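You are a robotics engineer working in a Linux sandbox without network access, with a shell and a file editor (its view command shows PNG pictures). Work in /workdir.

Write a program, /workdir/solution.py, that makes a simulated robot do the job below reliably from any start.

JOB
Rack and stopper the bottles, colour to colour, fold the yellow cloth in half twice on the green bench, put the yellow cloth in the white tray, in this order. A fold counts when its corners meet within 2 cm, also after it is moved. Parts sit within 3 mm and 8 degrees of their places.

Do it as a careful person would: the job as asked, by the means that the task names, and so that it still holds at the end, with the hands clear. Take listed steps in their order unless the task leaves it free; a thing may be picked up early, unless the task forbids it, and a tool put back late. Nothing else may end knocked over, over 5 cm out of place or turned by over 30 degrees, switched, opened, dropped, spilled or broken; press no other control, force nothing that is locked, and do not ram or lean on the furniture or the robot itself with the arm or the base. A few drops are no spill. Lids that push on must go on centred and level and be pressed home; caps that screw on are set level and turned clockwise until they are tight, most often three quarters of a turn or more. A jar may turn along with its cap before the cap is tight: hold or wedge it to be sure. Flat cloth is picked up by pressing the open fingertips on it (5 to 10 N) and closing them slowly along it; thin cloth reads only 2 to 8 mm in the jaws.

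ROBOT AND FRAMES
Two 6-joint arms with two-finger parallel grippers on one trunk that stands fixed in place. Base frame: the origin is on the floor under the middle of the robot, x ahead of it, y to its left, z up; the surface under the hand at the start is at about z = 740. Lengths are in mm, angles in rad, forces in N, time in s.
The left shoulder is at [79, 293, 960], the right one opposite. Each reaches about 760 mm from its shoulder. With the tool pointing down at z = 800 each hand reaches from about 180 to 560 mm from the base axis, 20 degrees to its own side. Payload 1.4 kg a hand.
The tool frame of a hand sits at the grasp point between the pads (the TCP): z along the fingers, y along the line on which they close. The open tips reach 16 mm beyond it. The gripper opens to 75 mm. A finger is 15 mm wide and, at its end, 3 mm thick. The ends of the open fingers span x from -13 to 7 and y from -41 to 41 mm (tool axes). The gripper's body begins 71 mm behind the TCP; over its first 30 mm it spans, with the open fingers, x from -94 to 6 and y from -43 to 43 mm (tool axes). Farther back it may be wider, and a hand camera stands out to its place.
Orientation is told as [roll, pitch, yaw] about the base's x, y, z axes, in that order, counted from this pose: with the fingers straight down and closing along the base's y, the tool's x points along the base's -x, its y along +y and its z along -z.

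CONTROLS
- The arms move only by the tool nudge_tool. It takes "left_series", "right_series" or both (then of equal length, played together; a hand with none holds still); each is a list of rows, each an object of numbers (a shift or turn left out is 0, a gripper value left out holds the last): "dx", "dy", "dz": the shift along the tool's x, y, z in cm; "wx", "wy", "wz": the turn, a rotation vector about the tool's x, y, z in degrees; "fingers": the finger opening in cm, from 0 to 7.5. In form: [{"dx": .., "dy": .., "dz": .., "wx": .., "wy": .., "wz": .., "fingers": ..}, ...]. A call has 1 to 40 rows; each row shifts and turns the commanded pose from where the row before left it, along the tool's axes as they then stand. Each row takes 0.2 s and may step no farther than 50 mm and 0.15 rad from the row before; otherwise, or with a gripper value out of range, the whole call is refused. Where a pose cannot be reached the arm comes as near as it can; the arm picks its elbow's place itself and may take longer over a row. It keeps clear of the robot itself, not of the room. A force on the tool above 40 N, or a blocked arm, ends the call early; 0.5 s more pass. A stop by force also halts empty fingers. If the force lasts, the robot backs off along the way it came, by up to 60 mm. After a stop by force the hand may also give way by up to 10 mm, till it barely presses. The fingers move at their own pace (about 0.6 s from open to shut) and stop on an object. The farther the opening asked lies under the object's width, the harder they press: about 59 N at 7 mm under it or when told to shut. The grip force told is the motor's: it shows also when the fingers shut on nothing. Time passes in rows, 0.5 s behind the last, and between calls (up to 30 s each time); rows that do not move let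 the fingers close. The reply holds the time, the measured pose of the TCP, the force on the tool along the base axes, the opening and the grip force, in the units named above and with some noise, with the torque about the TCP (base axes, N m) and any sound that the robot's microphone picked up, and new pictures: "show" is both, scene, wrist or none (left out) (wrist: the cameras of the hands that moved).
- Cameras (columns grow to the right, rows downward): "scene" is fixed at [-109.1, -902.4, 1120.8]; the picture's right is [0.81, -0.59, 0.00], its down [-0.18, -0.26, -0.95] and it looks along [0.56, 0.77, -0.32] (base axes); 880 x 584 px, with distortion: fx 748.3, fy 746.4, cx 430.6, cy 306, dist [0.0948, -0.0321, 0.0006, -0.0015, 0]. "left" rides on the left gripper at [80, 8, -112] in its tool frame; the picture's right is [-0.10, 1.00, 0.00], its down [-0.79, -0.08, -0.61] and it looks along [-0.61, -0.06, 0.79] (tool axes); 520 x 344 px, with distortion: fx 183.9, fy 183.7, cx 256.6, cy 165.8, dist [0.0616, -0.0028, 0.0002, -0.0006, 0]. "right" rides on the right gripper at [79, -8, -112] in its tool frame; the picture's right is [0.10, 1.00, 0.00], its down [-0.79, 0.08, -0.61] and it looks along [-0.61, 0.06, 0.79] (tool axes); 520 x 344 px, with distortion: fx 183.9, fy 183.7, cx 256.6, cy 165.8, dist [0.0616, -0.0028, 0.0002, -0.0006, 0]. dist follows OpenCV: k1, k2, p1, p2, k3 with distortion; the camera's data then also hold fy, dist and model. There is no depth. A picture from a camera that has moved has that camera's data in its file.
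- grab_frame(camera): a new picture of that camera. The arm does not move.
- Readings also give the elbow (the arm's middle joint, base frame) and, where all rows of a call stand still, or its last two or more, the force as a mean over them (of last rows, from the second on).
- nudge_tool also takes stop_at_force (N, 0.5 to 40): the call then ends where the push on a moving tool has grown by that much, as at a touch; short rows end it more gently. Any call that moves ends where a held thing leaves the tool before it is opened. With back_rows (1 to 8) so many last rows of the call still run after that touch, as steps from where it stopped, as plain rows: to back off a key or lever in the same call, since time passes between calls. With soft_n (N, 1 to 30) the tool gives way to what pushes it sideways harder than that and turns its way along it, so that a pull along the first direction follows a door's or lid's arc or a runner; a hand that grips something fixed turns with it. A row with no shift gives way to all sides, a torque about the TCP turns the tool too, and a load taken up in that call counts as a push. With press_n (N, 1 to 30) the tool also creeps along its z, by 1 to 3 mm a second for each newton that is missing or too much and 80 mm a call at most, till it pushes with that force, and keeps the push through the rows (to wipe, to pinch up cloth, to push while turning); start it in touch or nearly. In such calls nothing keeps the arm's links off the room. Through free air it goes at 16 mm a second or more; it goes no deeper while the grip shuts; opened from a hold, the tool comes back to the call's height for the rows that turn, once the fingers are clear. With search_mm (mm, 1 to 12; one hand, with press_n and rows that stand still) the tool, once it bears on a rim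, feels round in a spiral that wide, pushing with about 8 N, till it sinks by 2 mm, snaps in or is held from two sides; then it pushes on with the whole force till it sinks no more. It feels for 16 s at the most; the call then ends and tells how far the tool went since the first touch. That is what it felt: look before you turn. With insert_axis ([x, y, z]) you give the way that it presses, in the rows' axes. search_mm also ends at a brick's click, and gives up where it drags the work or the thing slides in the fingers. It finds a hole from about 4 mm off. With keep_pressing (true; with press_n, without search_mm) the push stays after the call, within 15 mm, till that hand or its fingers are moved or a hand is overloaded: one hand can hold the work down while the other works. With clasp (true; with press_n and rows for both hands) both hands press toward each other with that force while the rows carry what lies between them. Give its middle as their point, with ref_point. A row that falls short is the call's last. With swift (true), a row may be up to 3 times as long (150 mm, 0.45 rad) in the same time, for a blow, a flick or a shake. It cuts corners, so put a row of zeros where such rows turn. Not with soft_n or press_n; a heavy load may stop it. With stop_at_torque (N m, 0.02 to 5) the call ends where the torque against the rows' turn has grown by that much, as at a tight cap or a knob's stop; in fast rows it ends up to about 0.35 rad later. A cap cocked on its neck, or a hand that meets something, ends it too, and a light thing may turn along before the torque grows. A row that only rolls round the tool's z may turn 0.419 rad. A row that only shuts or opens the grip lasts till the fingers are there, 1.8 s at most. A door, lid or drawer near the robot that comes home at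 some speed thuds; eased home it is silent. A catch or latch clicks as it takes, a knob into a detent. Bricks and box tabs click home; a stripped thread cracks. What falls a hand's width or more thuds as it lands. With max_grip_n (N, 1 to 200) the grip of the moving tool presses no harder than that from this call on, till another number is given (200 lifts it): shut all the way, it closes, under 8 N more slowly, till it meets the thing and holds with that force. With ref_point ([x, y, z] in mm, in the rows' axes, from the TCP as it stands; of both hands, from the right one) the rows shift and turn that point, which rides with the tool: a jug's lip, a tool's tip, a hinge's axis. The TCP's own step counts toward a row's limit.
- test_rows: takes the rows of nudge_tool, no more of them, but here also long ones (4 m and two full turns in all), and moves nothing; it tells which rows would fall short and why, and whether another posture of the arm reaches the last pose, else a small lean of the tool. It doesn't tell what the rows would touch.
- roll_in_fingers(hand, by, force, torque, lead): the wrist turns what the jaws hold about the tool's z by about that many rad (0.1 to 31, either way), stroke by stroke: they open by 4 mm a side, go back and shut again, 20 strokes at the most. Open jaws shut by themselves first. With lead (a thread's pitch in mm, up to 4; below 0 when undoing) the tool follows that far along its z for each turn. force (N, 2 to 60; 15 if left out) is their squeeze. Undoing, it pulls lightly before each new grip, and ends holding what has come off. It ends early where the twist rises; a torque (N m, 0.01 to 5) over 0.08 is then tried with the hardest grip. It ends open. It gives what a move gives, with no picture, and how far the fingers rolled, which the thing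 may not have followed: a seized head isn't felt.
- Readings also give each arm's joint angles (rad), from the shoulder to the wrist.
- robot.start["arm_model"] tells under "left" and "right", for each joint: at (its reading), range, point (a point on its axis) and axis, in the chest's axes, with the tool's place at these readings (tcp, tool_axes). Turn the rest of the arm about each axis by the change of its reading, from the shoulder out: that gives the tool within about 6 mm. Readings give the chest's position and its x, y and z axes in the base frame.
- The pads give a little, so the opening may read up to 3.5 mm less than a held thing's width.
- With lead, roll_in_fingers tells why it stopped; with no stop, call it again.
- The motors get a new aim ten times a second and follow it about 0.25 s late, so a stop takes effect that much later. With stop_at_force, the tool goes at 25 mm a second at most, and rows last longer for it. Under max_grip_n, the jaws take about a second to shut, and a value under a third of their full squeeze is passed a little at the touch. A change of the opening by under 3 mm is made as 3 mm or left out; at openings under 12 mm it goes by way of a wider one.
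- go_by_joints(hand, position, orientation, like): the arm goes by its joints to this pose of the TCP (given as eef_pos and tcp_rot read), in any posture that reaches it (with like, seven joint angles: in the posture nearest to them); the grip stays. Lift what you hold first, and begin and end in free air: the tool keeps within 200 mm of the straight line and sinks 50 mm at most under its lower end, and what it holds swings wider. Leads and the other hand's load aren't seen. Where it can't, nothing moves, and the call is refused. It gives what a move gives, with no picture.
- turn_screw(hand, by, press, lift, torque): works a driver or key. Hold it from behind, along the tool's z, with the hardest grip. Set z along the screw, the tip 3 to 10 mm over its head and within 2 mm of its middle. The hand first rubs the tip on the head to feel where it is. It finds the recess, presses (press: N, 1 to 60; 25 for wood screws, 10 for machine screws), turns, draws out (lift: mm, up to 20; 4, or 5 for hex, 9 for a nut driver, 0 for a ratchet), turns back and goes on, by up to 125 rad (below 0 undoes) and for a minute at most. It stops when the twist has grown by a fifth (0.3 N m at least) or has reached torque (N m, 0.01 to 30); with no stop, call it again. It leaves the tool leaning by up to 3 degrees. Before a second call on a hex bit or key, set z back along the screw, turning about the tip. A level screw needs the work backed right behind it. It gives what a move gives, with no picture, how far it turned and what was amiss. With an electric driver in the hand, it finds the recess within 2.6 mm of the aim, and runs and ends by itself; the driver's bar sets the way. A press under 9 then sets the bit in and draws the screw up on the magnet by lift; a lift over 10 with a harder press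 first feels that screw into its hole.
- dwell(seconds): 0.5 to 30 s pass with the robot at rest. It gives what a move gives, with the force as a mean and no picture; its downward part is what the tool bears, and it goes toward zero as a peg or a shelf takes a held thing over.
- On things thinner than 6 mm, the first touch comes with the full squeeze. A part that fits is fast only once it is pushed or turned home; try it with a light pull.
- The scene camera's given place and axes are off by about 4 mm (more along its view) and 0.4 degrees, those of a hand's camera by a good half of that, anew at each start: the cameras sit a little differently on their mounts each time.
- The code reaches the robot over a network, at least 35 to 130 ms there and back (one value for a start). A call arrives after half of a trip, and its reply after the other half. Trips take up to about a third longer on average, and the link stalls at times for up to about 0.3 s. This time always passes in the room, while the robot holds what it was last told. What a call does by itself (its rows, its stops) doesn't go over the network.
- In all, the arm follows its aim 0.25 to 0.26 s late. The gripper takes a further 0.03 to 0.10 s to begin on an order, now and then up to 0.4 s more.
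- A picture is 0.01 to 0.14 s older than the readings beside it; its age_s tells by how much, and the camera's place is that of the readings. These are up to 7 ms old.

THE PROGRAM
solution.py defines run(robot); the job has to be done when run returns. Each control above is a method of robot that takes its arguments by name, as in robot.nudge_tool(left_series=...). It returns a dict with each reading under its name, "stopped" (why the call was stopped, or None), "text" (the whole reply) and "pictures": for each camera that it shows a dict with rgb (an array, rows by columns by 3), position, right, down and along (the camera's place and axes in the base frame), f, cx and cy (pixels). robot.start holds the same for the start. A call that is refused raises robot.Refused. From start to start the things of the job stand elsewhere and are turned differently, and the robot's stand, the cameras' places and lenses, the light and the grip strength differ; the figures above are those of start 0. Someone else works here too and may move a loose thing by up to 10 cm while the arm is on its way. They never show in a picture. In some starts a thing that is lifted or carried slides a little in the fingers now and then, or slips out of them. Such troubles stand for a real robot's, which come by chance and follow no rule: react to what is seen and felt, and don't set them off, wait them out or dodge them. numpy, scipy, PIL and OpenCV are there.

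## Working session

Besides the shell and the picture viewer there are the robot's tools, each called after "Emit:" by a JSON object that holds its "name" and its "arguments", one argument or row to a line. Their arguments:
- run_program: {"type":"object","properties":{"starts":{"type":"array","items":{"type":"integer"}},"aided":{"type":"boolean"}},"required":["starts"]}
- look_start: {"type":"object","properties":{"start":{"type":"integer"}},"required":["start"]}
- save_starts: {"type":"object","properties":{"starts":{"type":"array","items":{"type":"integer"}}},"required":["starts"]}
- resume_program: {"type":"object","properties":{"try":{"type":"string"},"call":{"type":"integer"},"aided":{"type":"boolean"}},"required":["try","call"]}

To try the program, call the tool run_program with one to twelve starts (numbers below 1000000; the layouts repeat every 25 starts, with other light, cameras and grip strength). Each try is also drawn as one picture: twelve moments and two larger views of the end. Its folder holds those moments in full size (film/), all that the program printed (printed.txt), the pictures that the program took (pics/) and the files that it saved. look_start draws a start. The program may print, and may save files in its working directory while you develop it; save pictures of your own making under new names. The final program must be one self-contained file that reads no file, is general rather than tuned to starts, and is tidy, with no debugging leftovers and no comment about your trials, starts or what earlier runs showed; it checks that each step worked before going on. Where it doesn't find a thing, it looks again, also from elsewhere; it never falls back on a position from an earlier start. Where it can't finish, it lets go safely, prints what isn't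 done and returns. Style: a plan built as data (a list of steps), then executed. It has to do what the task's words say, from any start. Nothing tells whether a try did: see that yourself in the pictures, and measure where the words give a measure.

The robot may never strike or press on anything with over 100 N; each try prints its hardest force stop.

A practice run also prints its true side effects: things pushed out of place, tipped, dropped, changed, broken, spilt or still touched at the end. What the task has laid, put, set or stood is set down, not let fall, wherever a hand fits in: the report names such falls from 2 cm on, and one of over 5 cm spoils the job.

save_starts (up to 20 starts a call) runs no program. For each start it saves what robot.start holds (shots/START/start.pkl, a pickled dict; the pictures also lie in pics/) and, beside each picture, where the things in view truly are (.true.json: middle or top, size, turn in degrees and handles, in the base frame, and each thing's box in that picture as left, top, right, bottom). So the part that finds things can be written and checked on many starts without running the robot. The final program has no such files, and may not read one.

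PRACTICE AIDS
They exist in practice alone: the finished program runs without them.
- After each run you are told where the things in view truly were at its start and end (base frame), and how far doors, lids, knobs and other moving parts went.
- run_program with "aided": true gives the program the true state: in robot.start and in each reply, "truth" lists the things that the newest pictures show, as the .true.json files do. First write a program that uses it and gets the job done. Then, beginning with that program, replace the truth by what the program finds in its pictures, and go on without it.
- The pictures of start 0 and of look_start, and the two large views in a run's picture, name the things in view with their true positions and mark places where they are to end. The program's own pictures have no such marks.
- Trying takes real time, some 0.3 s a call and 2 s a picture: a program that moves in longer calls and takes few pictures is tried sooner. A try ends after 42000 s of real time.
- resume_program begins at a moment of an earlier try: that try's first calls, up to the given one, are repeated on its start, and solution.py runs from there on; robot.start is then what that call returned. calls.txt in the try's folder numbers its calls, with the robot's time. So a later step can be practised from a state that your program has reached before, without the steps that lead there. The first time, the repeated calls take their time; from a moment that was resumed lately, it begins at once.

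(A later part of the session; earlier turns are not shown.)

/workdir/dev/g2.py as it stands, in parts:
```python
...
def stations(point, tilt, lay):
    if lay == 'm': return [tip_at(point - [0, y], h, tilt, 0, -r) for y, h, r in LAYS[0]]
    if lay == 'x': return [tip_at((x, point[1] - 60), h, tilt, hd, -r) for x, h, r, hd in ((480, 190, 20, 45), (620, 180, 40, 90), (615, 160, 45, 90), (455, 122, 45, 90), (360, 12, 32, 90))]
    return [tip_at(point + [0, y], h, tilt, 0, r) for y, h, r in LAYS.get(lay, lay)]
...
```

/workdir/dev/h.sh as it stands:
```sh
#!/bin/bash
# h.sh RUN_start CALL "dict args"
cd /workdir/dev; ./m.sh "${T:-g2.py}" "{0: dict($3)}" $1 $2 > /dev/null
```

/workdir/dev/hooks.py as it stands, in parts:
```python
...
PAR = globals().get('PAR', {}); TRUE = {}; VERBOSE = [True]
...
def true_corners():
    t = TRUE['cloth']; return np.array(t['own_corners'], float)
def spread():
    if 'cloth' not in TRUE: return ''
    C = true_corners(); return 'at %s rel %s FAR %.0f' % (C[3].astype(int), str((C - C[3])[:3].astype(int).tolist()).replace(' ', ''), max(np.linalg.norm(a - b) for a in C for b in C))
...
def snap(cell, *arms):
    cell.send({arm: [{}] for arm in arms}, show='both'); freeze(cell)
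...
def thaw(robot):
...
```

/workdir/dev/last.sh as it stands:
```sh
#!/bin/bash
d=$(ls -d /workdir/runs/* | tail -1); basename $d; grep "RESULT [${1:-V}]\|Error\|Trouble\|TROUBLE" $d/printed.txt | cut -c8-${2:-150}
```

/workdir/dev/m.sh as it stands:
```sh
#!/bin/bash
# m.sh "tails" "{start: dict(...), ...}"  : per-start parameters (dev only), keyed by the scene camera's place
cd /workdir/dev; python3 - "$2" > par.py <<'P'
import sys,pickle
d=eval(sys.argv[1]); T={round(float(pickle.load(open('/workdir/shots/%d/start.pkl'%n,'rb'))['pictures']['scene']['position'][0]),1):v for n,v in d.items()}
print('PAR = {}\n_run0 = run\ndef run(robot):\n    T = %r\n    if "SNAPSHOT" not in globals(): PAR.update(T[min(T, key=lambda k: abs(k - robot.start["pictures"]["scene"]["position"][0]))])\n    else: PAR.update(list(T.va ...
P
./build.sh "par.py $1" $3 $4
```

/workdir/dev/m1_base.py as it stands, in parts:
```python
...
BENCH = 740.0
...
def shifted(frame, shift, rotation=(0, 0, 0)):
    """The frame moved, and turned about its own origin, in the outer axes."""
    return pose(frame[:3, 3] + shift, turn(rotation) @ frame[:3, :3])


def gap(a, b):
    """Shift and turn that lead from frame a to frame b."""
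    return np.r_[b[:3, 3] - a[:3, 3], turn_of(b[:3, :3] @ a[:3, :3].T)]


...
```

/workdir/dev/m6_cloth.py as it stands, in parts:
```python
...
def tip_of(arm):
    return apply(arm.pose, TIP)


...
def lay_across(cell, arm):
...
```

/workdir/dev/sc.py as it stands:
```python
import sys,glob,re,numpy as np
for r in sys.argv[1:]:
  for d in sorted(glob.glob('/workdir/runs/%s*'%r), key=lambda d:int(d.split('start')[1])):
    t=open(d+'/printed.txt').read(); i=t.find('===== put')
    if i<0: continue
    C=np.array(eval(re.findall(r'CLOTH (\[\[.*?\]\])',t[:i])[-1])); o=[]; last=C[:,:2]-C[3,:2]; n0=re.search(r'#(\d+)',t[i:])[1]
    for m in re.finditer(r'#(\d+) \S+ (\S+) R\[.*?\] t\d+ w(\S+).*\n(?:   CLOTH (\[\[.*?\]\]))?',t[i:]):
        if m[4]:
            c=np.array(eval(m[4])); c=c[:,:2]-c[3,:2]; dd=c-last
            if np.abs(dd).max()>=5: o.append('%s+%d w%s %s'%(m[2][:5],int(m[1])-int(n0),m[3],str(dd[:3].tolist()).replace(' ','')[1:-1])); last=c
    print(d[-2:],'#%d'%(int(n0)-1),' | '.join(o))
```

Emit:
{"name": "run_program", "arguments": {
  "starts": [75,76,77,78,79,80,81,82,83,84,85,86],
  "aided": true
}}

```text
start 75: the program ran to its end; ended at 201 s after 104 calls; force stops 0; side effects: none; picture: runs/113_start75/film.png
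truly, at the start (base frame, mm): bottle rack middle [440.0, 160.0, 753.0], turned -90.0 degrees; red density bottle middle [638.0, 95.0, 783.0], turned -90.0 degrees; red stopper middle [569.0, 167.0, 765.0], turned -90.0 degrees; blue density bottle middle [639.0, 239.0, 783.0], turned -90.0 degrees; blue stopper middle [568.0, 95.0, 765.0], turned -90.0 degrees; black density bottle middle [639.0, 167.0, 783.0], turned -90.0 degrees; black stopper middle [569.0, 239.0, 765.0], turned -90.0 degrees; yellow cloth middle [514.0, -160.0, 741.0], its own corners [[367.0, -326.0, 741.0], [664.0, -329.0, 742.0], [662.0, 10.0, 741.0], [364.0, 6.0, 746.0]], 100% lying open; green bench top [520.0, -160.0, 740.0], turned -90.0 degrees; cloth tray top [510.0, -490.0, 744.0], turned -90.0 degrees
truly, at the end (base frame, mm): bottle rack middle [440.0, 160.0, 753.0], turned -90.0 degrees; red density bottle middle [638.0, 95.0, 783.0], turned -90.0 degrees; red stopper middle [569.0, 167.0, 765.0], turned -90.0 degrees; blue density bottle middle [639.0, 239.0, 783.0], turned -90.0 degrees; blue stopper middle [568.0, 95.0, 765.0], turned -90.0 degrees; black density bottle middle [639.0, 167.0, 783.0], turned -90.0 degrees; black stopper middle [569.0, 239.0, 765.0], turned -90.0 degrees; yellow cloth middle [514.0, -492.0, 748.0], its own corners [[601.0, -433.0, 747.0], [601.0, -434.0, 745.0], [604.0, -429.0, 750.0], [602.0, -431.0, 748.0]], 26% lying open; green bench top [520.0, -160.0, 740.0], turned -90.0 degrees; cloth tray top [510.0, -490.0, 744.0], turned -90.0 degrees; white tray middle [510.0, -490.0, 752.0], turned -90.0 degrees

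start 76: the program ran to its end; ended at 304 s after 168 calls; force stops 0; side effects: none; picture: runs/113_start76/film.png
truly, at the start (base frame, mm): bottle rack middle [440.0, 310.0, 753.0], turned -90.0 degrees; red density bottle middle [626.0, 237.0, 783.0], turned -90.0 degrees; red stopper middle [556.0, 309.0, 765.0], turned -90.0 degrees; blue density bottle middle [626.0, 381.0, 783.0], turned -90.0 degrees; blue stopper middle [556.0, 237.0, 765.0], turned -90.0 degrees; black density bottle middle [626.0, 309.0, 783.0], turned -90.0 degrees; black stopper middle [556.0, 381.0, 765.0], turned -90.0 degrees; yellow cloth middle [514.0, -10.0, 741.0], its own corners [[367.0, -176.0, 741.0], [664.0, -179.0, 742.0], [662.0, 160.0, 741.0], [364.0, 156.0, 746.0]], 100% lying open; green bench top [520.0, -10.0, 740.0], turned -90.0 degrees; cloth tray top [510.0, -340.0, 744.0], turned -90.0 degrees; white tray middle [510.0, -340.0, 752.0], turned -90.0 degrees
truly, at the end (base frame, mm): bottle rack middle [440.0, 310.0, 753.0], turned -90.0 degrees; red density bottle middle [626.0, 237.0, 783.0], turned -90.0 degrees; red stopper middle [556.0, 309.0, 765.0], turned -90.0 degrees; blue density bottle middle [626.0, 381.0, 783.0], turned -90.0 degrees; blue stopper middle [556.0, 237.0, 765.0], turned -90.0 degrees; black density bottle middle [626.0, 309.0, 783.0], turned -90.0 degrees; black stopper middle [556.0, 381.0, 765.0], turned -90.0 degrees; yellow cloth middle [501.0, -306.0, 754.0], its own corners [[538.0, -195.0, 771.0], [596.0, -271.0, 745.0], [615.0, -306.0, 745.0], [541.0, -198.0, 775.0]], 31% lying open; green bench top [520.0, -10.0, 740.0], turned -90.0 degrees; cloth tray top [510.0, -340.0, 744.0], turned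 -90.0 degrees; white tray middle [510.0, -340.0, 752.0], turned -90.0 degrees; bottle tray middle [596.0, 309.0, 748.0], turned -90.0 degrees

start 77: the program ran to its end; ended at 223 s after 118 calls; force stops 0; side effects: none; picture: runs/113_start77/film.png
truly, at the start (base frame, mm): bottle rack middle [440.0, 260.0, 753.0], turned -90.0 degrees; red density bottle middle [637.0, 177.0, 783.0], turned -90.0 degrees; red stopper middle [568.0, 249.0, 765.0], turned -90.0 degrees; blue density bottle middle [638.0, 321.0, 783.0], turned -90.0 degrees; blue stopper middle [567.0, 177.0, 765.0], turned -90.0 degrees; black density bottle middle [638.0, 249.0, 783.0], turned -90.0 degrees; black stopper middle [568.0, 321.0, 765.0], turned -90.0 degrees; yellow cloth middle [514.0, -60.0, 741.0], its own corners [[367.0, -226.0, 741.0], [664.0, -229.0, 742.0], [662.0, 110.0, 741.0], [364.0, 106.0, 746.0]], 100% lying open; green bench top [520.0, -60.0, 740.0], turned -90.0 degrees; cloth tray top [510.0, -390.0, 744.0], turned -90.0 degrees
truly, at the end (base frame, mm): bottle rack middle [440.0, 260.0, 753.0], turned -90.0 degrees; red density bottle middle [637.0, 177.0, 783.0], turned -90.0 degrees; blue density bottle middle [638.0, 321.0, 783.0], turned -90.0 degrees; blue stopper middle [567.0, 177.0, 765.0], turned -90.0 degrees; black density bottle middle [638.0, 249.0, 783.0], turned -90.0 degrees; yellow cloth middle [497.0, -392.0, 749.0], its own corners [[580.0, -325.0, 746.0], [581.0, -328.0, 745.0], [579.0, -321.0, 750.0], [576.0, -324.0, 748.0]], 26% lying open; green bench top [520.0, -60.0, 740.0], turned -90.0 degrees; cloth tray top [510.0, -390.0, 744.0], turned -90.0 degrees; white tray middle [510.0, -390.0,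 752.0], turned -90.0 degrees
truly, parts that move: chest of test sheets this monday drawer slides from 0 (shut) to 260 (open) mm: 0 at the start, 0 to 0 on the way, 0 at the end

start 78: the program ran to its end; ended at 199 s after 102 calls; force stops 0; side effects: none; picture: runs/113_start78/film.png
truly, at the start (base frame, mm): bottle rack middle [440.0, 210.0, 753.0], turned -90.0 degrees; red density bottle middle [641.0, 131.0, 783.0], turned -86.0 degrees; red stopper middle [566.0, 198.0, 765.0], turned -86.0 degrees; blue density bottle middle [631.0, 275.0, 783.0], turned -86.0 degrees; blue stopper middle [571.0, 126.0, 765.0], turned -86.0 degrees; black density bottle middle [636.0, 203.0, 783.0], turned -86.0 degrees; black stopper middle [561.0, 270.0, 765.0], turned -86.0 degrees; yellow cloth middle [514.0, -110.0, 741.0], its own corners [[367.0, -276.0, 741.0], [664.0, -279.0, 742.0], [662.0, 60.0, 741.0], [364.0, 56.0, 746.0]], 100% lying open; green bench top [520.0, -110.0, 740.0], turned -90.0 degrees; cloth tray top [510.0, -440.0, 744.0], turned -90.0 degrees
truly, at the end (base frame, mm): bottle rack middle [440.0, 210.0, 753.0], turned -90.0 degrees; red density bottle middle [641.0, 131.0, 783.0], turned -86.0 degrees; blue stopper middle [571.0, 126.0, 765.0], turned -86.0 degrees; black density bottle middle [636.0, 203.0, 783.0], turned -86.0 degrees; yellow cloth middle [505.0, -437.0, 749.0], its own corners [[584.0, -370.0, 746.0], [592.0, -380.0, 745.0], [594.0, -374.0, 749.0], [591.0, -371.0, 748.0]], 26% lying open; green bench top [520.0, -110.0, 740.0], turned -90.0 degrees; cloth tray top [510.0, -440.0, 744.0], turned -90.0 degrees; white tray middle [510.0, -440.0, 752.0], turned -90.0 degrees

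start 79: the program ran to its end; ended at 236 s after 128 calls; force stops 0; side effects: none; picture: runs/113_start79/film.png
truly, at the start (base frame, mm): bottle rack middle [440.0, 260.0, 753.0], turned -90.0 degrees; red density bottle middle [624.0, 176.0, 783.0], turned -89.0 degrees; red stopper middle [553.0, 247.0, 765.0], turned -89.0 degrees; blue density bottle middle [622.0, 320.0, 783.0], turned -89.0 degrees; blue stopper middle [554.0, 175.0, 765.0], turned -89.0 degrees; black density bottle middle [623.0, 248.0, 783.0], turned -89.0 degrees; black stopper middle [552.0, 319.0, 765.0], turned -89.0 degrees; yellow cloth middle [514.0, -60.0, 741.0], its own corners [[367.0, -226.0, 741.0], [664.0, -229.0, 742.0], [662.0, 110.0, 741.0], [364.0, 106.0, 746.0]], 100% lying open; green bench top [520.0, -60.0, 740.0], turned -90.0 degrees; cloth tray top [510.0, -390.0, 744.0], turned -90.0 degrees
truly, at the end (base frame, mm): bottle rack middle [440.0, 260.0, 753.0], turned -90.0 degrees; red density bottle middle [624.0, 176.0, 783.0], turned -89.0 degrees; red stopper middle [553.0, 247.0, 765.0], turned -89.0 degrees; blue density bottle middle [622.0, 320.0, 783.0], turned -89.0 degrees; blue stopper middle [554.0, 175.0, 765.0], turned -89.0 degrees; black density bottle middle [623.0, 248.0, 783.0], turned -89.0 degrees; black stopper middle [552.0, 319.0, 765.0], turned -89.0 degrees; yellow cloth middle [498.0, -392.0, 751.0], its own corners [[566.0, -316.0, 746.0], [571.0, -325.0, 745.0], [578.0, -319.0, 748.0], [576.0, -320.0, 745.0]], 26% lying open; green bench top [520.0, -60.0, 740.0], turned -90.0 degrees; cloth tray top [510.0, -390.0, 744.0], turned -90.0 degrees; white tray middle [510.0, -390.0, 752.0], turned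 -90.0 degrees
truly, parts that move: chest of test sheets this monday drawer slides from 0 (shut) to 260 (open) mm: 0 at the start, 0 to 0 on the way, 0 at the end; chest of test sheets this tuesday drawer slides from 0 (shut) to 260 (open) mm: 0 at the start, 0 to 0 on the way, 0 at the end

start 80: the program ran to its end; ended at 210 s after 103 calls; force stops 0; side effects: none; picture: runs/113_start80/film.png
truly, at the start (base frame, mm): bottle rack middle [440.0, 360.0, 753.0], turned -90.0 degrees; red density bottle middle [620.0, 288.0, 783.0], turned -90.0 degrees; red stopper middle [550.0, 360.0, 765.0], turned -90.0 degrees; blue density bottle middle [620.0, 432.0, 783.0], turned -90.0 degrees; blue stopper middle [550.0, 288.0, 765.0], turned -90.0 degrees; black density bottle middle [620.0, 360.0, 783.0], turned -90.0 degrees; black stopper middle [550.0, 432.0, 765.0], turned -90.0 degrees; yellow cloth middle [514.0, 40.0, 741.0], its own corners [[367.0, -126.0, 741.0], [664.0, -129.0, 742.0], [662.0, 210.0, 741.0], [364.0, 206.0, 746.0]], 100% lying open; green bench top [520.0, 40.0, 740.0], turned -90.0 degrees; cloth tray top [510.0, -290.0, 744.0], turned -90.0 degrees; white tray middle [510.0, -290.0, 752.0], turned -90.0 degrees
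truly, at the end (base frame, mm): bottle rack middle [440.0, 360.0, 753.0], turned -90.0 degrees; red density bottle middle [620.0, 288.0, 783.0], turned -90.0 degrees; red stopper middle [550.0, 360.0, 765.0], turned -90.0 degrees; blue density bottle middle [620.0, 432.0, 783.0], turned -90.0 degrees; blue stopper middle [550.0, 288.0, 765.0], turned -90.0 degrees; black density bottle middle [620.0, 360.0, 783.0], turned -90.0 degrees; black stopper middle [550.0, 432.0, 765.0], turned -90.0 degrees; yellow cloth middle [498.0, -288.0, 749.0], its own corners [[571.0, -213.0, 746.0], [583.0, -228.0, 745.0], [581.0, -216.0, 748.0], [577.0, -215.0, 747.0]], 27% lying open; green bench top [520.0, 40.0, 740.0], turned -90.0 degrees; cloth tray top [510.0, -290.0, 744.0], turned -90.0 degrees; white tray middle [510.0, -290.0, 752.0], turned -90.0 degrees; bottle tray middle [590.0, 360.0, 748.0], turned -90.0 degrees; density bottle leaflet middle [784.0, -31.0, 873.0], turned -89.0 degrees

start 81: the program ran to its end; ended at 215 s after 112 calls; force stops 0; side effects: none; picture: runs/113_start81/film.png
truly, at the start (base frame, mm): bottle rack middle [440.0, 310.0, 753.0], turned -90.0 degrees; red density bottle middle [626.0, 231.0, 783.0], turned -89.0 degrees; red stopper middle [555.0, 303.0, 765.0], turned -89.0 degrees; blue density bottle middle [624.0, 375.0, 783.0], turned -89.0 degrees; blue stopper middle [556.0, 231.0, 765.0], turned -89.0 degrees; black density bottle middle [625.0, 303.0, 783.0], turned -89.0 degrees; black stopper middle [554.0, 375.0, 765.0], turned -89.0 degrees; yellow cloth middle [514.0, -10.0, 741.0], its own corners [[367.0, -176.0, 741.0], [664.0, -179.0, 742.0], [662.0, 160.0, 741.0], [364.0,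 156.0, 746.0]], 100% lying open; green bench top [520.0, -10.0, 740.0], turned -90.0 degrees; cloth tray top [510.0, -340.0, 744.0], turned -90.0 degrees; bottle tray middle [595.0, 303.0, 748.0], turned -89.0 degrees; white tray middle [510.0, -340.0, 752.0], turned -90.0 degrees
truly, at the end (base frame, mm): bottle rack middle [440.0, 310.0, 753.0], turned -90.0 degrees; red density bottle middle [626.0, 231.0, 783.0], turned -89.0 degrees; red stopper middle [555.0, 303.0, 765.0], turned -89.0 degrees; blue density bottle middle [624.0, 375.0, 783.0], turned -89.0 degrees; blue stopper middle [556.0, 231.0, 765.0], turned -89.0 degrees; black density bottle middle [625.0, 303.0, 783.0], turned -89.0 degrees; black stopper middle [554.0, 375.0, 765.0], turned -89.0 degrees; yellow cloth middle [502.0, -342.0, 748.0], its own corners [[583.0, -275.0, 747.0], [582.0, -276.0, 745.0], [587.0, -271.0, 750.0], [585.0, -275.0, 748.0]], 26% lying open; green bench top [520.0, -10.0, 740.0], turned -90.0 degrees; cloth tray top [510.0, -340.0, 744.0], turned -90.0 degrees; white tray middle [510.0, -340.0, 752.0], turned -90.0 degrees; bottle tray middle [595.0, 303.0, 748.0], turned -89.0 degrees

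start 82: the program ran to its end; ended at 204 s after 104 calls; force stops 0; side effects: none; picture: runs/113_start82/film.png
truly, at the start (base frame, mm): bottle rack middle [440.0, 360.0, 753.0], turned -90.0 degrees; red density bottle middle [622.0, 281.0, 783.0], turned -92.0 degrees; red stopper middle [554.0, 355.0, 765.0], turned -92.0 degrees; blue density bottle middle [626.0, 425.0, 783.0], turned -92.0 degrees; blue stopper middle [552.0, 284.0, 765.0], turned -92.0 degrees; black density bottle middle [624.0, 353.0, 783.0], turned -92.0 degrees; black stopper middle [556.0, 427.0, 765.0], turned -92.0 degrees; yellow cloth middle [514.0, 40.0, 741.0], its own corners [[367.0, -126.0, 741.0], [664.0, -129.0, 742.0], [662.0, 210.0, 741.0], [364.0, 206.0, 746.0]], 100% lying open; green bench top [520.0, 40.0, 740.0], turned -90.0 degrees; cloth tray top [510.0, -290.0, 744.0], turned -90.0 degrees; white tray middle [510.0, -290.0, 752.0], turned -90.0 degrees
truly, at the end (base frame, mm): bottle rack middle [440.0, 360.0, 753.0], turned -90.0 degrees; red density bottle middle [622.0, 281.0, 783.0], turned -92.0 degrees; red stopper middle [554.0, 355.0, 765.0], turned -92.0 degrees; blue density bottle middle [626.0, 425.0, 783.0], turned -92.0 degrees; blue stopper middle [552.0, 284.0, 765.0], turned -92.0 degrees; black density bottle middle [624.0, 353.0, 783.0], turned -92.0 degrees; black stopper middle [556.0, 427.0, 765.0], turned -92.0 degrees; yellow cloth middle [492.0, -289.0, 749.0], its own corners [[570.0, -226.0, 747.0], [572.0, -226.0, 745.0], [584.0, -223.0, 748.0], [582.0, -225.0, 745.0]], 27% lying open; green bench top [520.0, 40.0, 740.0], turned -90.0 degrees; cloth tray top [510.0, -290.0, 744.0], turned -90.0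 degrees; white tray middle [510.0, -290.0, 752.0], turned -90.0 degrees; bottle tray middle [594.0, 354.0, 748.0], turned -92.0 degrees

start 83: the program ran to its end; ended at 222 s after 116 calls; force stops 0; side effects: none; picture: runs/113_start83/film.png
truly, at the start (base frame, mm): bottle rack middle [440.0, 210.0, 753.0], turned -90.0 degrees; red density bottle middle [632.0, 119.0, 783.0], turned -90.0 degrees; red stopper middle [562.0, 191.0, 765.0], turned -90.0 degrees; blue density bottle middle [631.0, 263.0, 783.0], turned -90.0 degrees; blue stopper middle [562.0, 119.0, 765.0], turned -90.0 degrees; black density bottle middle [632.0, 191.0, 783.0], turned -90.0 degrees; black stopper middle [561.0, 263.0, 765.0], turned -90.0 degrees; yellow cloth middle [514.0, -110.0, 741.0], its own corners [[367.0, -276.0, 741.0], [664.0, -279.0, 742.0], [662.0, 60.0, 741.0], [364.0, 56.0, 746.0]], 100% lying open; green bench top [520.0, -110.0, 740.0], turned -90.0 degrees; cloth tray top [510.0, -440.0, 744.0], turned -90.0 degrees; white tray middle [510.0, -440.0, 752.0], turned -90.0 degrees
truly, at the end (base frame, mm): bottle rack middle [440.0, 210.0, 753.0], turned -90.0 degrees; red density bottle middle [632.0, 119.0, 783.0], turned -90.0 degrees; red stopper middle [562.0, 191.0, 765.0], turned -90.0 degrees; blue density bottle middle [631.0, 263.0, 783.0], turned -90.0 degrees; blue stopper middle [562.0, 119.0, 765.0], turned -90.0 degrees; black density bottle middle [632.0, 191.0, 783.0], turned -90.0 degrees; black stopper middle [561.0, 263.0, 765.0], turned -90.0 degrees; yellow cloth middle [502.0, -440.0, 748.0], its own corners [[586.0, -376.0, 746.0], [588.0, -380.0, 745.0], [583.0, -369.0, 749.0], [581.0, -372.0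, 747.0]], 27% lying open; green bench top [520.0, -110.0, 740.0], turned -90.0 degrees; cloth tray top [510.0, -440.0, 744.0], turned -90.0 degrees; white tray middle [510.0, -440.0, 752.0], turned -90.0 degrees

start 84: the program ran to its end; ended at 207 s after 104 calls; force stops 0; side effects: none; picture: runs/113_start84/film.png
truly, at the start (base frame, mm): bottle rack middle [440.0, 310.0, 753.0], turned -90.0 degrees; red density bottle middle [639.0, 221.0, 783.0], turned -87.0 degrees; red stopper middle [565.0, 289.0, 765.0], turned -87.0 degrees; blue density bottle middle [631.0, 365.0, 783.0], turned -87.0 degrees; blue stopper middle [569.0, 217.0, 765.0], turned -87.0 degrees; black density bottle middle [635.0, 293.0, 783.0], turned -87.0 degrees; black stopper middle [561.0, 361.0, 765.0], turned -87.0 degrees; yellow cloth middle [514.0, -10.0, 741.0], its own corners [[367.0, -176.0, 741.0], [664.0, -179.0, 742.0], [662.0, 160.0, 741.0], [364.0, 156.0, 746.0]], 100% lying open; green bench top [520.0, -10.0, 740.0], turned -90.0 degrees; cloth tray top [510.0, -340.0, 744.0], turned -90.0 degrees; white tray middle [510.0, -340.0, 752.0], turned -90.0 degrees
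truly, at the end (base frame, mm): bottle rack middle [440.0, 310.0, 753.0], turned -90.0 degrees; red density bottle middle [639.0, 221.0, 783.0], turned -87.0 degrees; red stopper middle [565.0, 289.0, 765.0], turned -87.0 degrees; blue density bottle middle [631.0, 365.0, 783.0], turned -87.0 degrees; blue stopper middle [569.0, 217.0, 765.0], turned -87.0 degrees; black density bottle middle [635.0, 293.0, 783.0], turned -87.0 degrees; black stopper middle [561.0, 361.0, 765.0], turned -87.0 degrees; yellow cloth middle [497.0, -345.0, 749.0], its own corners [[571.0, -271.0, 746.0], [573.0, -275.0, 745.0], [582.0, -273.0, 749.0], [572.0, -269.0, 747.0]], 27% lying open; green bench top [520.0, -10.0, 740.0], turned -90.0 degrees; cloth tray top [510.0, -340.0, 744.0], turned -90.0 degrees; white tray middle [510.0, -340.0, 752.0], turned -90.0 degrees

start 85: the program ran to its end; ended at 283 s after 145 calls; force stops 0; side effects: none; picture: runs/113_start85/film.png
truly, at the start (base frame, mm): bottle rack middle [440.0, 260.0, 753.0], turned -90.0 degrees; red density bottle middle [639.0, 187.0, 783.0], turned -89.0 degrees; red stopper middle [567.0, 257.0, 765.0], turned -89.0 degrees; blue density bottle middle [635.0, 331.0, 783.0], turned -89.0 degrees; blue stopper middle [569.0, 185.0, 765.0], turned -89.0 degrees; black density bottle middle [637.0, 259.0, 783.0], turned -89.0 degrees; black stopper middle [565.0, 329.0, 765.0], turned -89.0 degrees; yellow cloth middle [514.0, -60.0, 741.0], its own corners [[367.0, -226.0, 741.0], [664.0, -229.0, 742.0], [662.0, 110.0, 741.0], [364.0, 106.0, 746.0]], 100% lying open; green bench top [520.0, -60.0, 740.0], turned -90.0 degrees; cloth tray top [510.0, -390.0, 744.0], turned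 -90.0 degrees
truly, at the end (base frame, mm): bottle rack middle [440.0, 260.0, 753.0], turned -90.0 degrees; red density bottle middle [639.0, 187.0, 783.0], turned -89.0 degrees; red stopper middle [567.0, 257.0, 765.0], turned -89.0 degrees; blue density bottle middle [635.0, 331.0, 783.0], turned -89.0 degrees; blue stopper middle [569.0, 185.0, 765.0], turned -89.0 degrees; black density bottle middle [637.0, 259.0, 783.0], turned -89.0 degrees; yellow cloth middle [499.0, -386.0, 749.0], its own corners [[575.0, -314.0, 745.0], [597.0, -339.0, 745.0], [575.0, -314.0, 748.0], [573.0, -314.0, 747.0]], 27% lying open; green bench top [520.0, -60.0, 740.0], turned -90.0 degrees; cloth tray top [510.0, -390.0, 744.0], turned -90.0 degrees; white tray middle [510.0, -390.0, 752.0], turned -90.0 degrees

start 86: the program ran to its end; ended at 209 s after 112 calls; force stops 0; side effects: none; picture: runs/113_start86/film.png
truly, at the start (base frame, mm): bottle rack middle [440.0, 260.0, 753.0], turned -90.0 degrees; red density bottle middle [630.0, 167.0, 783.0], turned -89.0 degrees; red stopper middle [559.0, 238.0, 765.0], turned -89.0 degrees; blue density bottle middle [627.0, 311.0, 783.0], turned -89.0 degrees; blue stopper middle [560.0, 166.0, 765.0], turned -89.0 degrees; black density bottle middle [629.0, 239.0, 783.0], turned -89.0 degrees; black stopper middle [557.0, 310.0, 765.0], turned -89.0 degrees; yellow cloth middle [514.0, -60.0, 741.0], its own corners [[367.0, -226.0, 741.0], [664.0, -229.0, 742.0], [662.0, 110.0, 741.0], [364.0, 106.0, 746.0]], 100% lying open; green bench top [520.0, -60.0, 740.0], turned -90.0 degrees; cloth tray top [510.0, -390.0, 744.0], turned -90.0 degrees
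truly, at the end (base frame, mm): bottle rack middle [440.0, 260.0, 753.0], turned -90.0 degrees; red density bottle middle [630.0, 167.0, 783.0], turned -89.0 degrees; red stopper middle [559.0, 238.0, 765.0], turned -89.0 degrees; blue density bottle middle [627.0, 311.0, 783.0], turned -89.0 degrees; blue stopper middle [560.0, 166.0, 765.0], turned -89.0 degrees; black density bottle middle [629.0, 239.0, 783.0], turned -89.0 degrees; black stopper middle [557.0, 310.0, 765.0], turned -89.0 degrees; yellow cloth middle [496.0, -392.0, 749.0], its own corners [[569.0, -315.0, 746.0], [587.0, -335.0, 745.0], [577.0, -324.0, 749.0], [571.0, -318.0, 747.0]], 27% lying open; green bench top [520.0, -60.0, 740.0], turned -90.0 degrees; cloth tray top [510.0, -390.0, 744.0], turned -90.0 degrees; white tray middle [510.0, -390.0, 752.0], turned -90.0 degrees
```

```bash
cd /workdir/dev; ./c.sh 113 | cut -c1-250; python3 sc.py 113 | cut -c1-70
```

```text
113/75 |  | f1 R7,-2 L5,0 | in35,2 | p 10,22/10,23 w4.8 | s2.8 | Q 9 [-4,-2],[1,-6],[2,2] h-21 | E 8 [-1,-2],[-1,-3],[2,2]
113/76 |  | f1 R4,-2 L2,0 | in35,2 | p 10,22/10,23 w5.8 | s0.0 | s1.6 | Q 36 [-5,2],[10,-31],[1,-3] h-22 | E 36 [-5,2],[10,-31],[1,-3] |  put the cloth in the white tray: the fingers did not get hold of the cloth. |  put the cloth in the white tray: 
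113/77 |  | f1 R5,-3 L2,0 | in34,2 | p 27,30/28,32 w3.6 | s3.2 | Q 13 [0,-4],[4,-12],[5,0] h-23 | E 9 [4,-1],[5,-4],[3,3]
113/78 |  | f1 R7,-1 L4,0 | in36,2 | p 9,20/9,20 w5.2 | s5.8 | Q 15 [-9,1],[1,-10],[2,2] h-14 | E 13 [-7,1],[1,-9],[3,-3]
113/79 |  | f1 R8,-2 L4,0 | in36,0 | p 9,19/8,20 w5.6 | s3.2 | Q 18 [-10,3],[2,-11],[2,0] h-16 | E 13 [-10,4],[-5,-5],[2,1]
113/80 |  | f1 R7,-1 L2,1 | in37,-2 | p 9,20/9,22 w3.9 | s3.5 | Q 18 [-9,3],[5,-9],[2,2] h-12 | E 19 [-6,2],[6,-13],[4,-1]
113/81 |  | f1 R6,-3 L3,0 | in36,2 | p 18,26/18,28 w4.6 | s3.1 | Q 9 [-1,-3],[3,-7],[4,1] h-23 | E 9 [-2,0],[-3,-1],[2,4]
113/82 |  | f1 R6,-2 L2,0 | in40,2 | p 9,22/9,22 w4.8 | s3.2 | Q 24 [-17,10],[-6,0],[3,-3] h-19 | E 14 [-12,-1],[-10,-1],[2,2]
113/83 |  | f1 R6,-1 L2,0 | in34,0 | p 12,22/11,22 w6.4 | s2.6 | Q 13 [-1,-5],[3,-10],[3,2] h-22 | E 13 [5,-4],[7,-8],[2,3]
113/84 |  | f1 R5,-3 L3,0 | in34,1 | p 26,30/27,32 w3.3 | s3.0 | Q 11 [-2,-5],[2,-10],[8,-5] h-23 | E 12 [-1,-2],[1,-6],[10,-4]
113/85 |  | f1 R282,1 L298,4 | in36,0 | p 28,33/29,34 w3.6 | s2.4 | Q 39 [8,-6],[17,-35],[4,-2] h-27 | E 35 [2,0],[24,-25],[2,0] |  fold the cloth in half: the fingers did not get hold of the cloth. |  fold the cloth in half: the cloth does not lie f
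113/86 |  | f1 R5,-2 L2,-1 | in34,2 | p 8,22/8,22 w3.0 | s2.3 | Q 41 [5,-7],[18,-37],[2,-1] h-20 | E 27 [-2,3],[16,-17],[6,-6]
75 #82 trace+11 w2.8 [7,0],[-4,-1],[1,18] | trace+13 w2.8 [-1,-1],[0,0
76 #89 trace+30 w1.6 [-1,2],[0,2],[5,-16] | trace+31 w1.4 [0,0],[-1,-1
77 #96 trace+11 w3.2 [10,4],[5,1],[1,17] | trace+14 w3.2 [-6,-1],[-6,5
78 #80 trace+9 w5.8 [0,0],[1,0],[2,-5] | trace+11 w5.6 [5,3],[0,1],[2,
79 #106 trace+11 w3.2 [7,2],[1,0],[9,3] | trace+14 w3.2 [-4,2],[-23,-3
80 #81 trace+11 w3.5 [7,0],[4,-4],[7,0] | trace+13 w3.5 [3,-5],[8,1],[
81 #90 trace+11 w2.9 [1,-6],[-7,-9],[-2,13] | trace+14 w2.9 [-2,10],[-
82 #82 trace+10 w3.2 [3,6],[1,6],[0,3] | trace+11 w3.2 [13,-13],[6,-12
83 #94 trace+11 w2.6 [7,2],[10,-3],[-1,1] | trace+14 w2.6 [-2,0],[-6,5
84 #82 trace+13 w3.0 [1,3],[0,4],[9,9] | trace+14 w3.0 [-1,1],[-4,-1],
85 #123 trace+10 w2.4 [-1,-1],[-7,-3],[-1,-1] | trace+12 w2.1 [-4,2],[
86 #90 scoop+7 w2.3 [-1,3],[-1,4],[1,-9] | trace+10 w2.3 [0,0],[-7,-5]
```

```bash
cd /workdir/runs; for s in 76 86 75; do echo == $s; awk '/RESULT stage/{p=1} p{print} /RESULT quarter/{exit}' 113_start$s/printed.txt | grep -v seen | head -14 | cut -c1-150; done; grep -n -B12 -A3 "did not get hold" 113_start85/printed.txt | cut -c1-200 | head -40
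```

```text
== 76
RESULT stage 22.5 [0.4 0.9 1.2] [[8, 19], [9, 19], [9, -19], [9, -17]]
#75 136s grip<shut_on_cloth:1483<shut_on_cloth:1842 R[394.   -8.6 761.2] t10 w5.8 F[2. 3. 5.] 
   CLOTH [[438, -154, 741], [442, -155, 744], [438, 138, 742], [436, 140, 741]] 
RESULT pinch 2 [[0]] 5.8 10 true [[10, 22], [10, 23], [10, -23], [10, -21]]
#76 138s push<lay_across:1566<fold_across:1548 R[393.9  -8.3 761.5] t10 w5.8 F[1. 1. 4.] 
#77 146s trace<lay_across:1579<fold_across:1548 R[389.3 139.7 933.6] t26 w3.5 F[7. 8. 1.] 
   CLOTH [[485, 136, 789], [488, 130, 791], [495, 151, 803], [488, 136, 790]] 
#78 154s trace<lay_across:1579<fold_across:1548 R[ 400.  -154.4  771.2] t34 w3.2 F[-4.  1.  1.] 
   CLOTH [[482, -17, 741], [498, -50, 741], [489, -22, 744], [488, -19, 742]] 
#79 156s grip<lay_across:1580<fold_across:1548 R[ 400.2 -154.5  771.3] t34 w24.4 F[-1. -0.  2.] 
   CLOTH [[483, -17, 741], [498, -50, 741], [489, -22, 744], [488, -19, 742]] 
#80 159s move<rise:1014<lay_across:1583 R[ 399.1 -154.7  863.9] t34 w24.4 F[ 1.  0. -3.] 
#81 160s move<rise:1014<find_cloth:1373 R[ 397.9 -154.6  909.4] t34 w24.4 F[-1.  0. -2.] 
#82 162s move<find_cloth:1379<check_quartered:1426 R[ 341.  -137.8  929. ] t21 w12.2 F[ 3.  0. -0.] 
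== 86
RESULT stage 22.4 [0.  0.6 1.6] [[6, 19], [7, 19], [7, -20], [7, -19]]
#75 130s grip<shut_on_cloth:1483<shut_on_cloth:1842 R[392.1 -58.9 761.6] t10 w3.0 F[-0.  0.  6.] 
   CLOTH [[431, -204, 741], [436, -206, 744], [436, 90, 742], [434, 91, 741]] 
RESULT pinch 2 [[0]] 3.0 10 true [[8, 22], [8, 22], [8, -21], [8, -21]]
#76 131s push<lay_across:1566<fold_across:1548 R[392.4 -58.8 761.9] t10 w3.0 F[ 1. -0.  5.] 
#77 139s trace<lay_across:1579<fold_across:1548 R[390.5  90.  943.2] t27 w3.0 F[3. 5. 2.] 
   CLOTH [[485, 111, 802], [483, 103, 798], [489, 114, 804], [478, 108, 793]] 
#78 147s trace<lay_across:1579<fold_across:1548 R[ 394.  -201.8  774.1] t32 w3.0 F[-3.  1.  2.] 
   CLOTH [[481, -67, 741], [493, -98, 741], [477, -62, 742], [476, -60, 741]] 
#79 148s trace<lay_across:1579<fold_across:1548 R[ 396.4 -205.   771.2] t34 w3.0 F[-4.  0.  3.] 
   CLOTH [[480, -68, 741], [493, -98, 741], [477, -62, 742], [475, -61, 741]] 
#80 149s grip<lay_across:1580<fold_across:1548 R[ 395.7 -205.7  770. ] t34 w23.9 F[-3. -1.  1.] 
#81 152s move<rise:1014<lay_across:1583 R[ 394.7 -206.   864. ] t34 w23.9 F[ 3.  0. -2.] 
#82 154s move<rise:1014<find_cloth:1373 R[ 393.6 -206.4  908.8] t34 w23.9 F[-1.  1. -2.] 
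== 75
RESULT stage 22.4 [0.3 0.6 0.4] [[8, 19], [8, 20], [9, -20], [9, -19]]
#67 121s grip<shut_on_cloth:1483<shut_on_cloth:1842 R[ 388.7 -156.3  758.9] t10 w4.8 F[-2. -1.  5.] 
   CLOTH [[433, -303, 741], [439, -303, 744], [437, -10, 742], [432, -9, 741]] 
RESULT pinch 2 [[0]] 4.8 10 true [[10, 21], [9, 23], [11, -23], [11, -22]]
#68 122s push<lay_across:1566<fold_across:1548 R[ 388.7 -156.4  759. ] t10 w4.8 F[0. 0. 3.] 
#69 130s trace<lay_across:1579<fold_across:1548 R[384.5  -4.7 943. ] t27 w4.4 F[2. 4. 0.] 
   CLOTH [[485, -8, 804], [490, -14, 807], [493, -1, 816], [482, -6, 802]] 
#70 139s trace<lay_across:1579<fold_across:1548 R[ 390.9 -300.2  774.9] t32 w4.4 F[-3.  2.  0.] 
   CLOTH [[480, -172, 742], [484, -176, 741], [485, -169, 745], [483, -171, 744]] 
#71 139s trace<lay_across:1579<fold_across:1548 R[ 391.5 -305.7  768.3] t33 w4.4 F[-3.  2.  2.] 
   CLOTH [[478, -173, 742], [483, -177, 741], [483, -170, 745], [481, -172, 744]] 
#72 141s grip<lay_across:1580<fold_across:1548 R[ 392.  -305.7  768.4] t33 w24.4 F[-1.  0.  1.] 
   CLOTH [[478, -173, 742], [483, -177, 741], [483, -169, 745], [482, -172, 744]] 
#73 144s move<rise:1014<lay_across:1583 R[ 392.1 -305.6  865. ] t33 w24.4 F[ 0.  0. -2.] 
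55-   seen .......... [ 365 -227    1] [ 663 -232    1] *[664 110   0] *[363 107   4] corr [ 0.4 -0.1  0.8] [ 0.  -0.1  0.1] 
56-   seen .......... *[ 365 -227    1] [ 663 -232    1] [664 110   0] [363 107   4] corr [ 0.  -0.1 -0.1] [ 0. -0.  0.] 
57-#34 63s push<press_on:1474<fold_lengthwise:1519 R[ 511.9 -209.5  758.6] t10 w42.0 F[-2. -1.  4.] 
58-#35 65s move_both<press_on:1475<fold_lengthwise:1519 R[ 512.  -209.3  779.5] t10 w42.0 F[-0. -0. -2.] 
59-#36 66s move_both<press_on:1461<fold_lengthwise:1519 R[ 510.8 -207.5  763.4] t10 w42.0 F[-2. -1.  1.] 
60-#37 67s move_both<press_on:1462<fold_lengthwise:1519 R[ 513.3 -207.2  758.5] t10 w42.0 F[-3. -1.  2.] 
61-#38 69s push<press_on:1463<fold_lengthwise:1519 R[ 512.5 -207.6  757.3] t10 w42.0 F[-3. -0. 10.] 
62-#39 70s look_both<press_on:1466<fold_lengthwise:1519 R[ 512.6 -207.2  757.8] t10 w42.0 F[-1. -0.  9.] 
63-   seen .......... *[ 365 -227    1] [ 663 -232    1] [664 110   0] [363 107   4] corr [-0.1 -0.5 -0.1] [ 0.  -0.   0.1] 
64-#40 71s push<press_on:1471<fold_lengthwise:1519 L[513.5  88.2 758.9] t10 w41.7 F[-6.  3.  8.] R[ 512.6 -207.7  757.7] t10 w42.0 F[-0. -1.  8.] 
65-#41 77s grip<shut_on_cloth:1483<shut_on_cloth:1842 L[517.7  86.3 758.4] t10 w0.0 F[ 1. -0.  8.] R[ 513.  -207.7  757.6] t10 w2.7 F[-1. -1.  9.] 
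66-   CLOTH [[384, -235, 741], [644, -233, 742], [652, 107, 741], [359, 100, 746]] 
67:Trying to fold the cloth in half: the fingers did not get hold of the cloth.
68-#42 78s push<let_go:1668<attempt:1692 L[519.3  86.1 759.8] t10 w0.0 F[-7.  3.  2.] 
69-   CLOTH [[384, -235, 741], [644, -233, 742], [652, 106, 741], [359, 100, 746]] 
70-#43 80s push<let_go:1668<attempt:1692 R[ 513.4 -207.7  758.6] t10 w2.7 F[2. 0. 4.] 
```

```bash
cd /workdir/dev; cat raw.py sheet.py; grep -n "^#8[2-9]" ../runs/113_start76/printed.txt ../runs/113_start86/printed.txt | grep look | cut -c1-120; ls ../runs/113_start86/ ../runs/113_start86/film
```

```text
from dbg import *
import argparse
p=argparse.ArgumentParser(); p.add_argument('calls',type=int,nargs='+'); p.add_argument('-r'); p.add_argument('-z',type=float,default=1); p.add_argument('-c',type=int,default=3); p.add_argument('-k',type=int,nargs=4); p.add_argument('-m',default='left')
a=p.parse_args(); run=glob.glob('/workdir/runs/%s*'%a.r)[0] if a.r else lastrun()
L=pickle.load(open(run+'/log.pkl','rb')); ims=[]
for n in a.calls:
  for m in a.m.split(','):
    for e in L:
        pic=e[4].get(m) if e[0]=='send' else e[3] if e[0]=='look' and e[2]==m else None
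        if e[1]==n and pic is not None:
            I=np.array(pic['rgb'])
            if a.k: I=I[a.k[1]:a.k[3],a.k[0]:a.k[2]]
            I=cv2.resize(I,None,fx=a.z,fy=a.z,interpolation=cv2.INTER_CUBIC); cv2.putText(I,'%d %s'%(n,m[0]),(4,18),0,.6,(255,0,0),2); ims.append(I); break
sheet(ims,a.c)
import sys,glob,cv2,numpy as np
# sheet.py RUNDIR cam x0 y0 x1 y1 zoom cols
d=sorted(glob.glob('/workdir/runs/%s*'%sys.argv[1]))[-1]; cam=sys.argv[2]; k=list(map(int,sys.argv[3:7])); z=float(sys.argv[7]); c=int(sys.argv[8])
fs=sorted(glob.glob(d+'/pics/*_%s.png'%cam))
if len(sys.argv)>9: fs=eval('fs[%s]'%sys.argv[9])
ims=[]
for f in fs:
    I=cv2.resize(cv2.imread(f)[k[1]:k[3],k[0]:k[2]],None,fx=z,fy=z,interpolation=cv2.INTER_CUBIC); cv2.putText(I,f.split('/')[-1][:3],(4,18),0,.6,(0,0,255),2); ims.append(I)
while len(ims)%c: ims.append(0*ims[0])
cv2.imwrite('/workdir/pics/a.png',np.vstack([np.hstack(ims[i:i+c]) for i in range(0,len(ims),c)]))
../runs/113_start76/printed.txt:134:#83 163s look_both<look:982<find_cloth:1380 R[ 340.9 -137.8  929. ] t21 w12.2 F[3. 1
../runs/113_start76/printed.txt:137:#85 166s look_both<look:982<find_cloth:1380 R[300.7 -66.9 931.6] t22 w12.2 F[-2. -3.
../runs/113_start76/printed.txt:140:#87 168s look_both<look:982<find_cloth:1380 R[ 345.5 -107.1  931.4] t22 w12.2 F[-4. 
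../runs/113_start76/printed.txt:143:#89 171s look_both<look:982<find_cloth:1380 R[ 276.7 -174.6  930.2] t21 w12.2 F[1. 1
../runs/113_start86/printed.txt:139:#84 157s look_both<look:982<find_cloth:1380 R[ 337.1 -173.   930.9] t21 w12.2 F[3. 1
../runs/113_start86/printed.txt:142:#86 159s look_both<look:982<find_cloth:1380 R[ 290.1 -114.2  929. ] t21 w12.2 F[ 0. 
../runs/113_start86/printed.txt:145:#88 161s look_both<look:982<find_cloth:1380 R[ 344.4 -144.   931. ] t22 w12.2 F[-3. 
../runs/113_start86/:
calls.txt
film
film.png
frozen.pkl
log.pkl
pics
printed.txt
solution.py

../runs/113_start86/film:
00_0s.png
01_17s.png
02_27s.png
03_49s.png
04_65s.png
05_82s.png
06_102s.png
07_115s.png
08_139s.png
09_167s.png
10_187s.png
11_209s.png
```

```bash
cd /workdir/dev; cat > g13.py <<'P'
def main(robot):
    cell = thaw(robot); arm = cell.right; world = cell.world
    globals().update(PAR)
    _trace0 = cell.trace
    def trace(stations, step=10.0, **o):
        if len(stations) != 3: return _trace0(stations, step, **o)
        a = arm.pose; path = []
        for b in [s[arm] for s in stations][:2]:
            g = gap(a, b); n = int(np.linalg.norm(g[:3]) / 17) + 1; path += [shifted(a, g[:3] * k / n, g[3:] * k / n) for k in range(1, n + 1)]; a = b
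        for g in path + [stations[2][arm]]:
            _trace0([{arm: g}], step); 
            if PAR.get('pics'): snap(cell, arm)
            t = tip_of(arm); print('RESULT VAR', (t - [0, 0, BENCH]).round(), str((true_corners() - [t[0], t[1], BENCH]).round().astype(int).tolist()).replace(' ', ''))
    cell.trace = trace
    lay_across(cell, arm); print('RESULT VAR', PAR, spread())
P
T=g13.py ./h.sh 113_start86 74 "pics=1"; grep -n "^#7[345]" ../runs/113_start86/printed.txt | cut -c1-100
```

```text
120:#73 126s grip<raise_ridge:1554<raise_ridge:1836 R[391.7 -59.3 760. ] t10 w22.4 F[-0. -0. 11.] 
122:#74 128s push<raise_ridge:1555<raise_ridge:1836 R[392.3 -58.8 761.5] t10 w22.4 F[1. 1. 6.] 
125:#75 130s grip<shut_on_cloth:1483<shut_on_cloth:1842 R[392.1 -58.9 761.6] t10 w3.0 F[-0.  0.  6.]
```

Emit:
{"name": "resume_program", "arguments": {
  "try": "113_start86",
  "call": 74,
  "aided": true
}}

```text
start 86: the program ran to its end; ended at 170 s after 33 calls; force stops 0; side effects: none; picture: runs/114_start86/film.png
truly, at the start (base frame, mm): bottle rack middle [440.0, 260.0, 753.0], turned -90.0 degrees; red density bottle middle [630.0, 167.0, 783.0], turned -89.0 degrees; red stopper middle [559.0, 238.0, 765.0], turned -89.0 degrees; blue density bottle middle [627.0, 311.0, 783.0], turned -89.0 degrees; blue stopper middle [560.0, 166.0, 765.0], turned -89.0 degrees; black density bottle middle [629.0, 239.0, 783.0], turned -89.0 degrees; black stopper middle [557.0, 310.0, 765.0], turned -89.0 degrees; yellow cloth middle [514.0, -60.0, 741.0], its own corners [[367.0, -226.0, 741.0], [664.0, -229.0, 742.0], [662.0, 110.0, 741.0], [364.0, 106.0, 746.0]], 100% lying open; green bench top [520.0, -60.0, 740.0], turned -90.0 degrees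; cloth tray top [510.0, -390.0, 744.0], turned -90.0 degrees
truly, at the end (base frame, mm): bottle rack middle [440.0, 260.0, 753.0], turned -90.0 degrees; red density bottle middle [630.0, 167.0, 783.0], turned -89.0 degrees; red stopper middle [559.0, 238.0, 765.0], turned -89.0 degrees; blue density bottle middle [627.0, 311.0, 783.0], turned -89.0 degrees; blue stopper middle [560.0, 166.0, 765.0], turned -89.0 degrees; black density bottle middle [629.0, 239.0, 783.0], turned -89.0 degrees; black stopper middle [557.0, 310.0, 765.0], turned -89.0 degrees; yellow cloth middle [385.0, -121.0, 745.0], its own corners [[479.0, -75.0, 743.0], [481.0, -78.0, 741.0], [475.0, -61.0, 744.0], [475.0, -63.0, 742.0]], 27% lying open; green bench top [520.0, -60.0, 740.0], turned -90.0 degrees; cloth tray top [510.0, -390.0, 744.0], turned -90.0 degrees; white tray middle [510.0, -390.0, 752.0], turned -90.0 degrees; density bottle leaflet middle [798.0, -60.0, 873.0], turned -91.0 degrees
```

```bash
cd /workdir/dev; ./last.sh; python3 sheet.py 114 right 60 0 460 344 0.9 5
```

```text
114_start86
VAR [392.  76. 175.] [[91,14,49],[92,6,47],[93,18,49],[86,13,41]]
VAR [390.  62. 173.] [[92,14,47],[94,2,45],[94,18,48],[88,14,40]]
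VAR [391.  46. 169.] [[95,12,45],[96,4,43],[96,26,46],[90,17,37]]
VAR [391.  31. 166.] [[96,14,42],[97,-5,40],[97,19,43],[91,12,34]]
VAR [391.  16. 161.] [[95,17,38],[96,-6,35],[96,21,38],[91,16,30]]
VAR [390.   1. 156.] [[95,16,33],[96,-1,30],[96,20,33],[91,15,25]]
VAR [391. -13. 150.] [[95,14,27],[96,4,24],[94,23,27],[90,15,19]]
VAR [390. -29. 145.] [[96,18,22],[97,8,19],[95,29,22],[91,19,14]]
VAR [390. -44. 139.] [[95,21,17],[96,12,13],[95,34,17],[91,24,10]]
VAR [390. -57. 134.] [[95,24,13],[96,16,9],[94,37,13],[91,28,6]]
VAR [390. -73. 129.] [[95,29,9],[96,23,6],[93,42,8],[90,36,2]]
VAR [389. -88. 123.] [[95,35,6],[97,30,4],[94,47,5],[92,43,1]]
VAR [ 391. -104.  118.] [[94,45,4],[97,40,3],[93,56,3],[91,54,1]]
VAR [ 393. -197.   17.] [[85,122,3],[88,119,1],[82,135,4],[81,133,2]]
VAR {'pics': 1} at [475 -63 742] rel [[4,-12,1],[6,-15,-1],[0,2,2]] FAR 18
```

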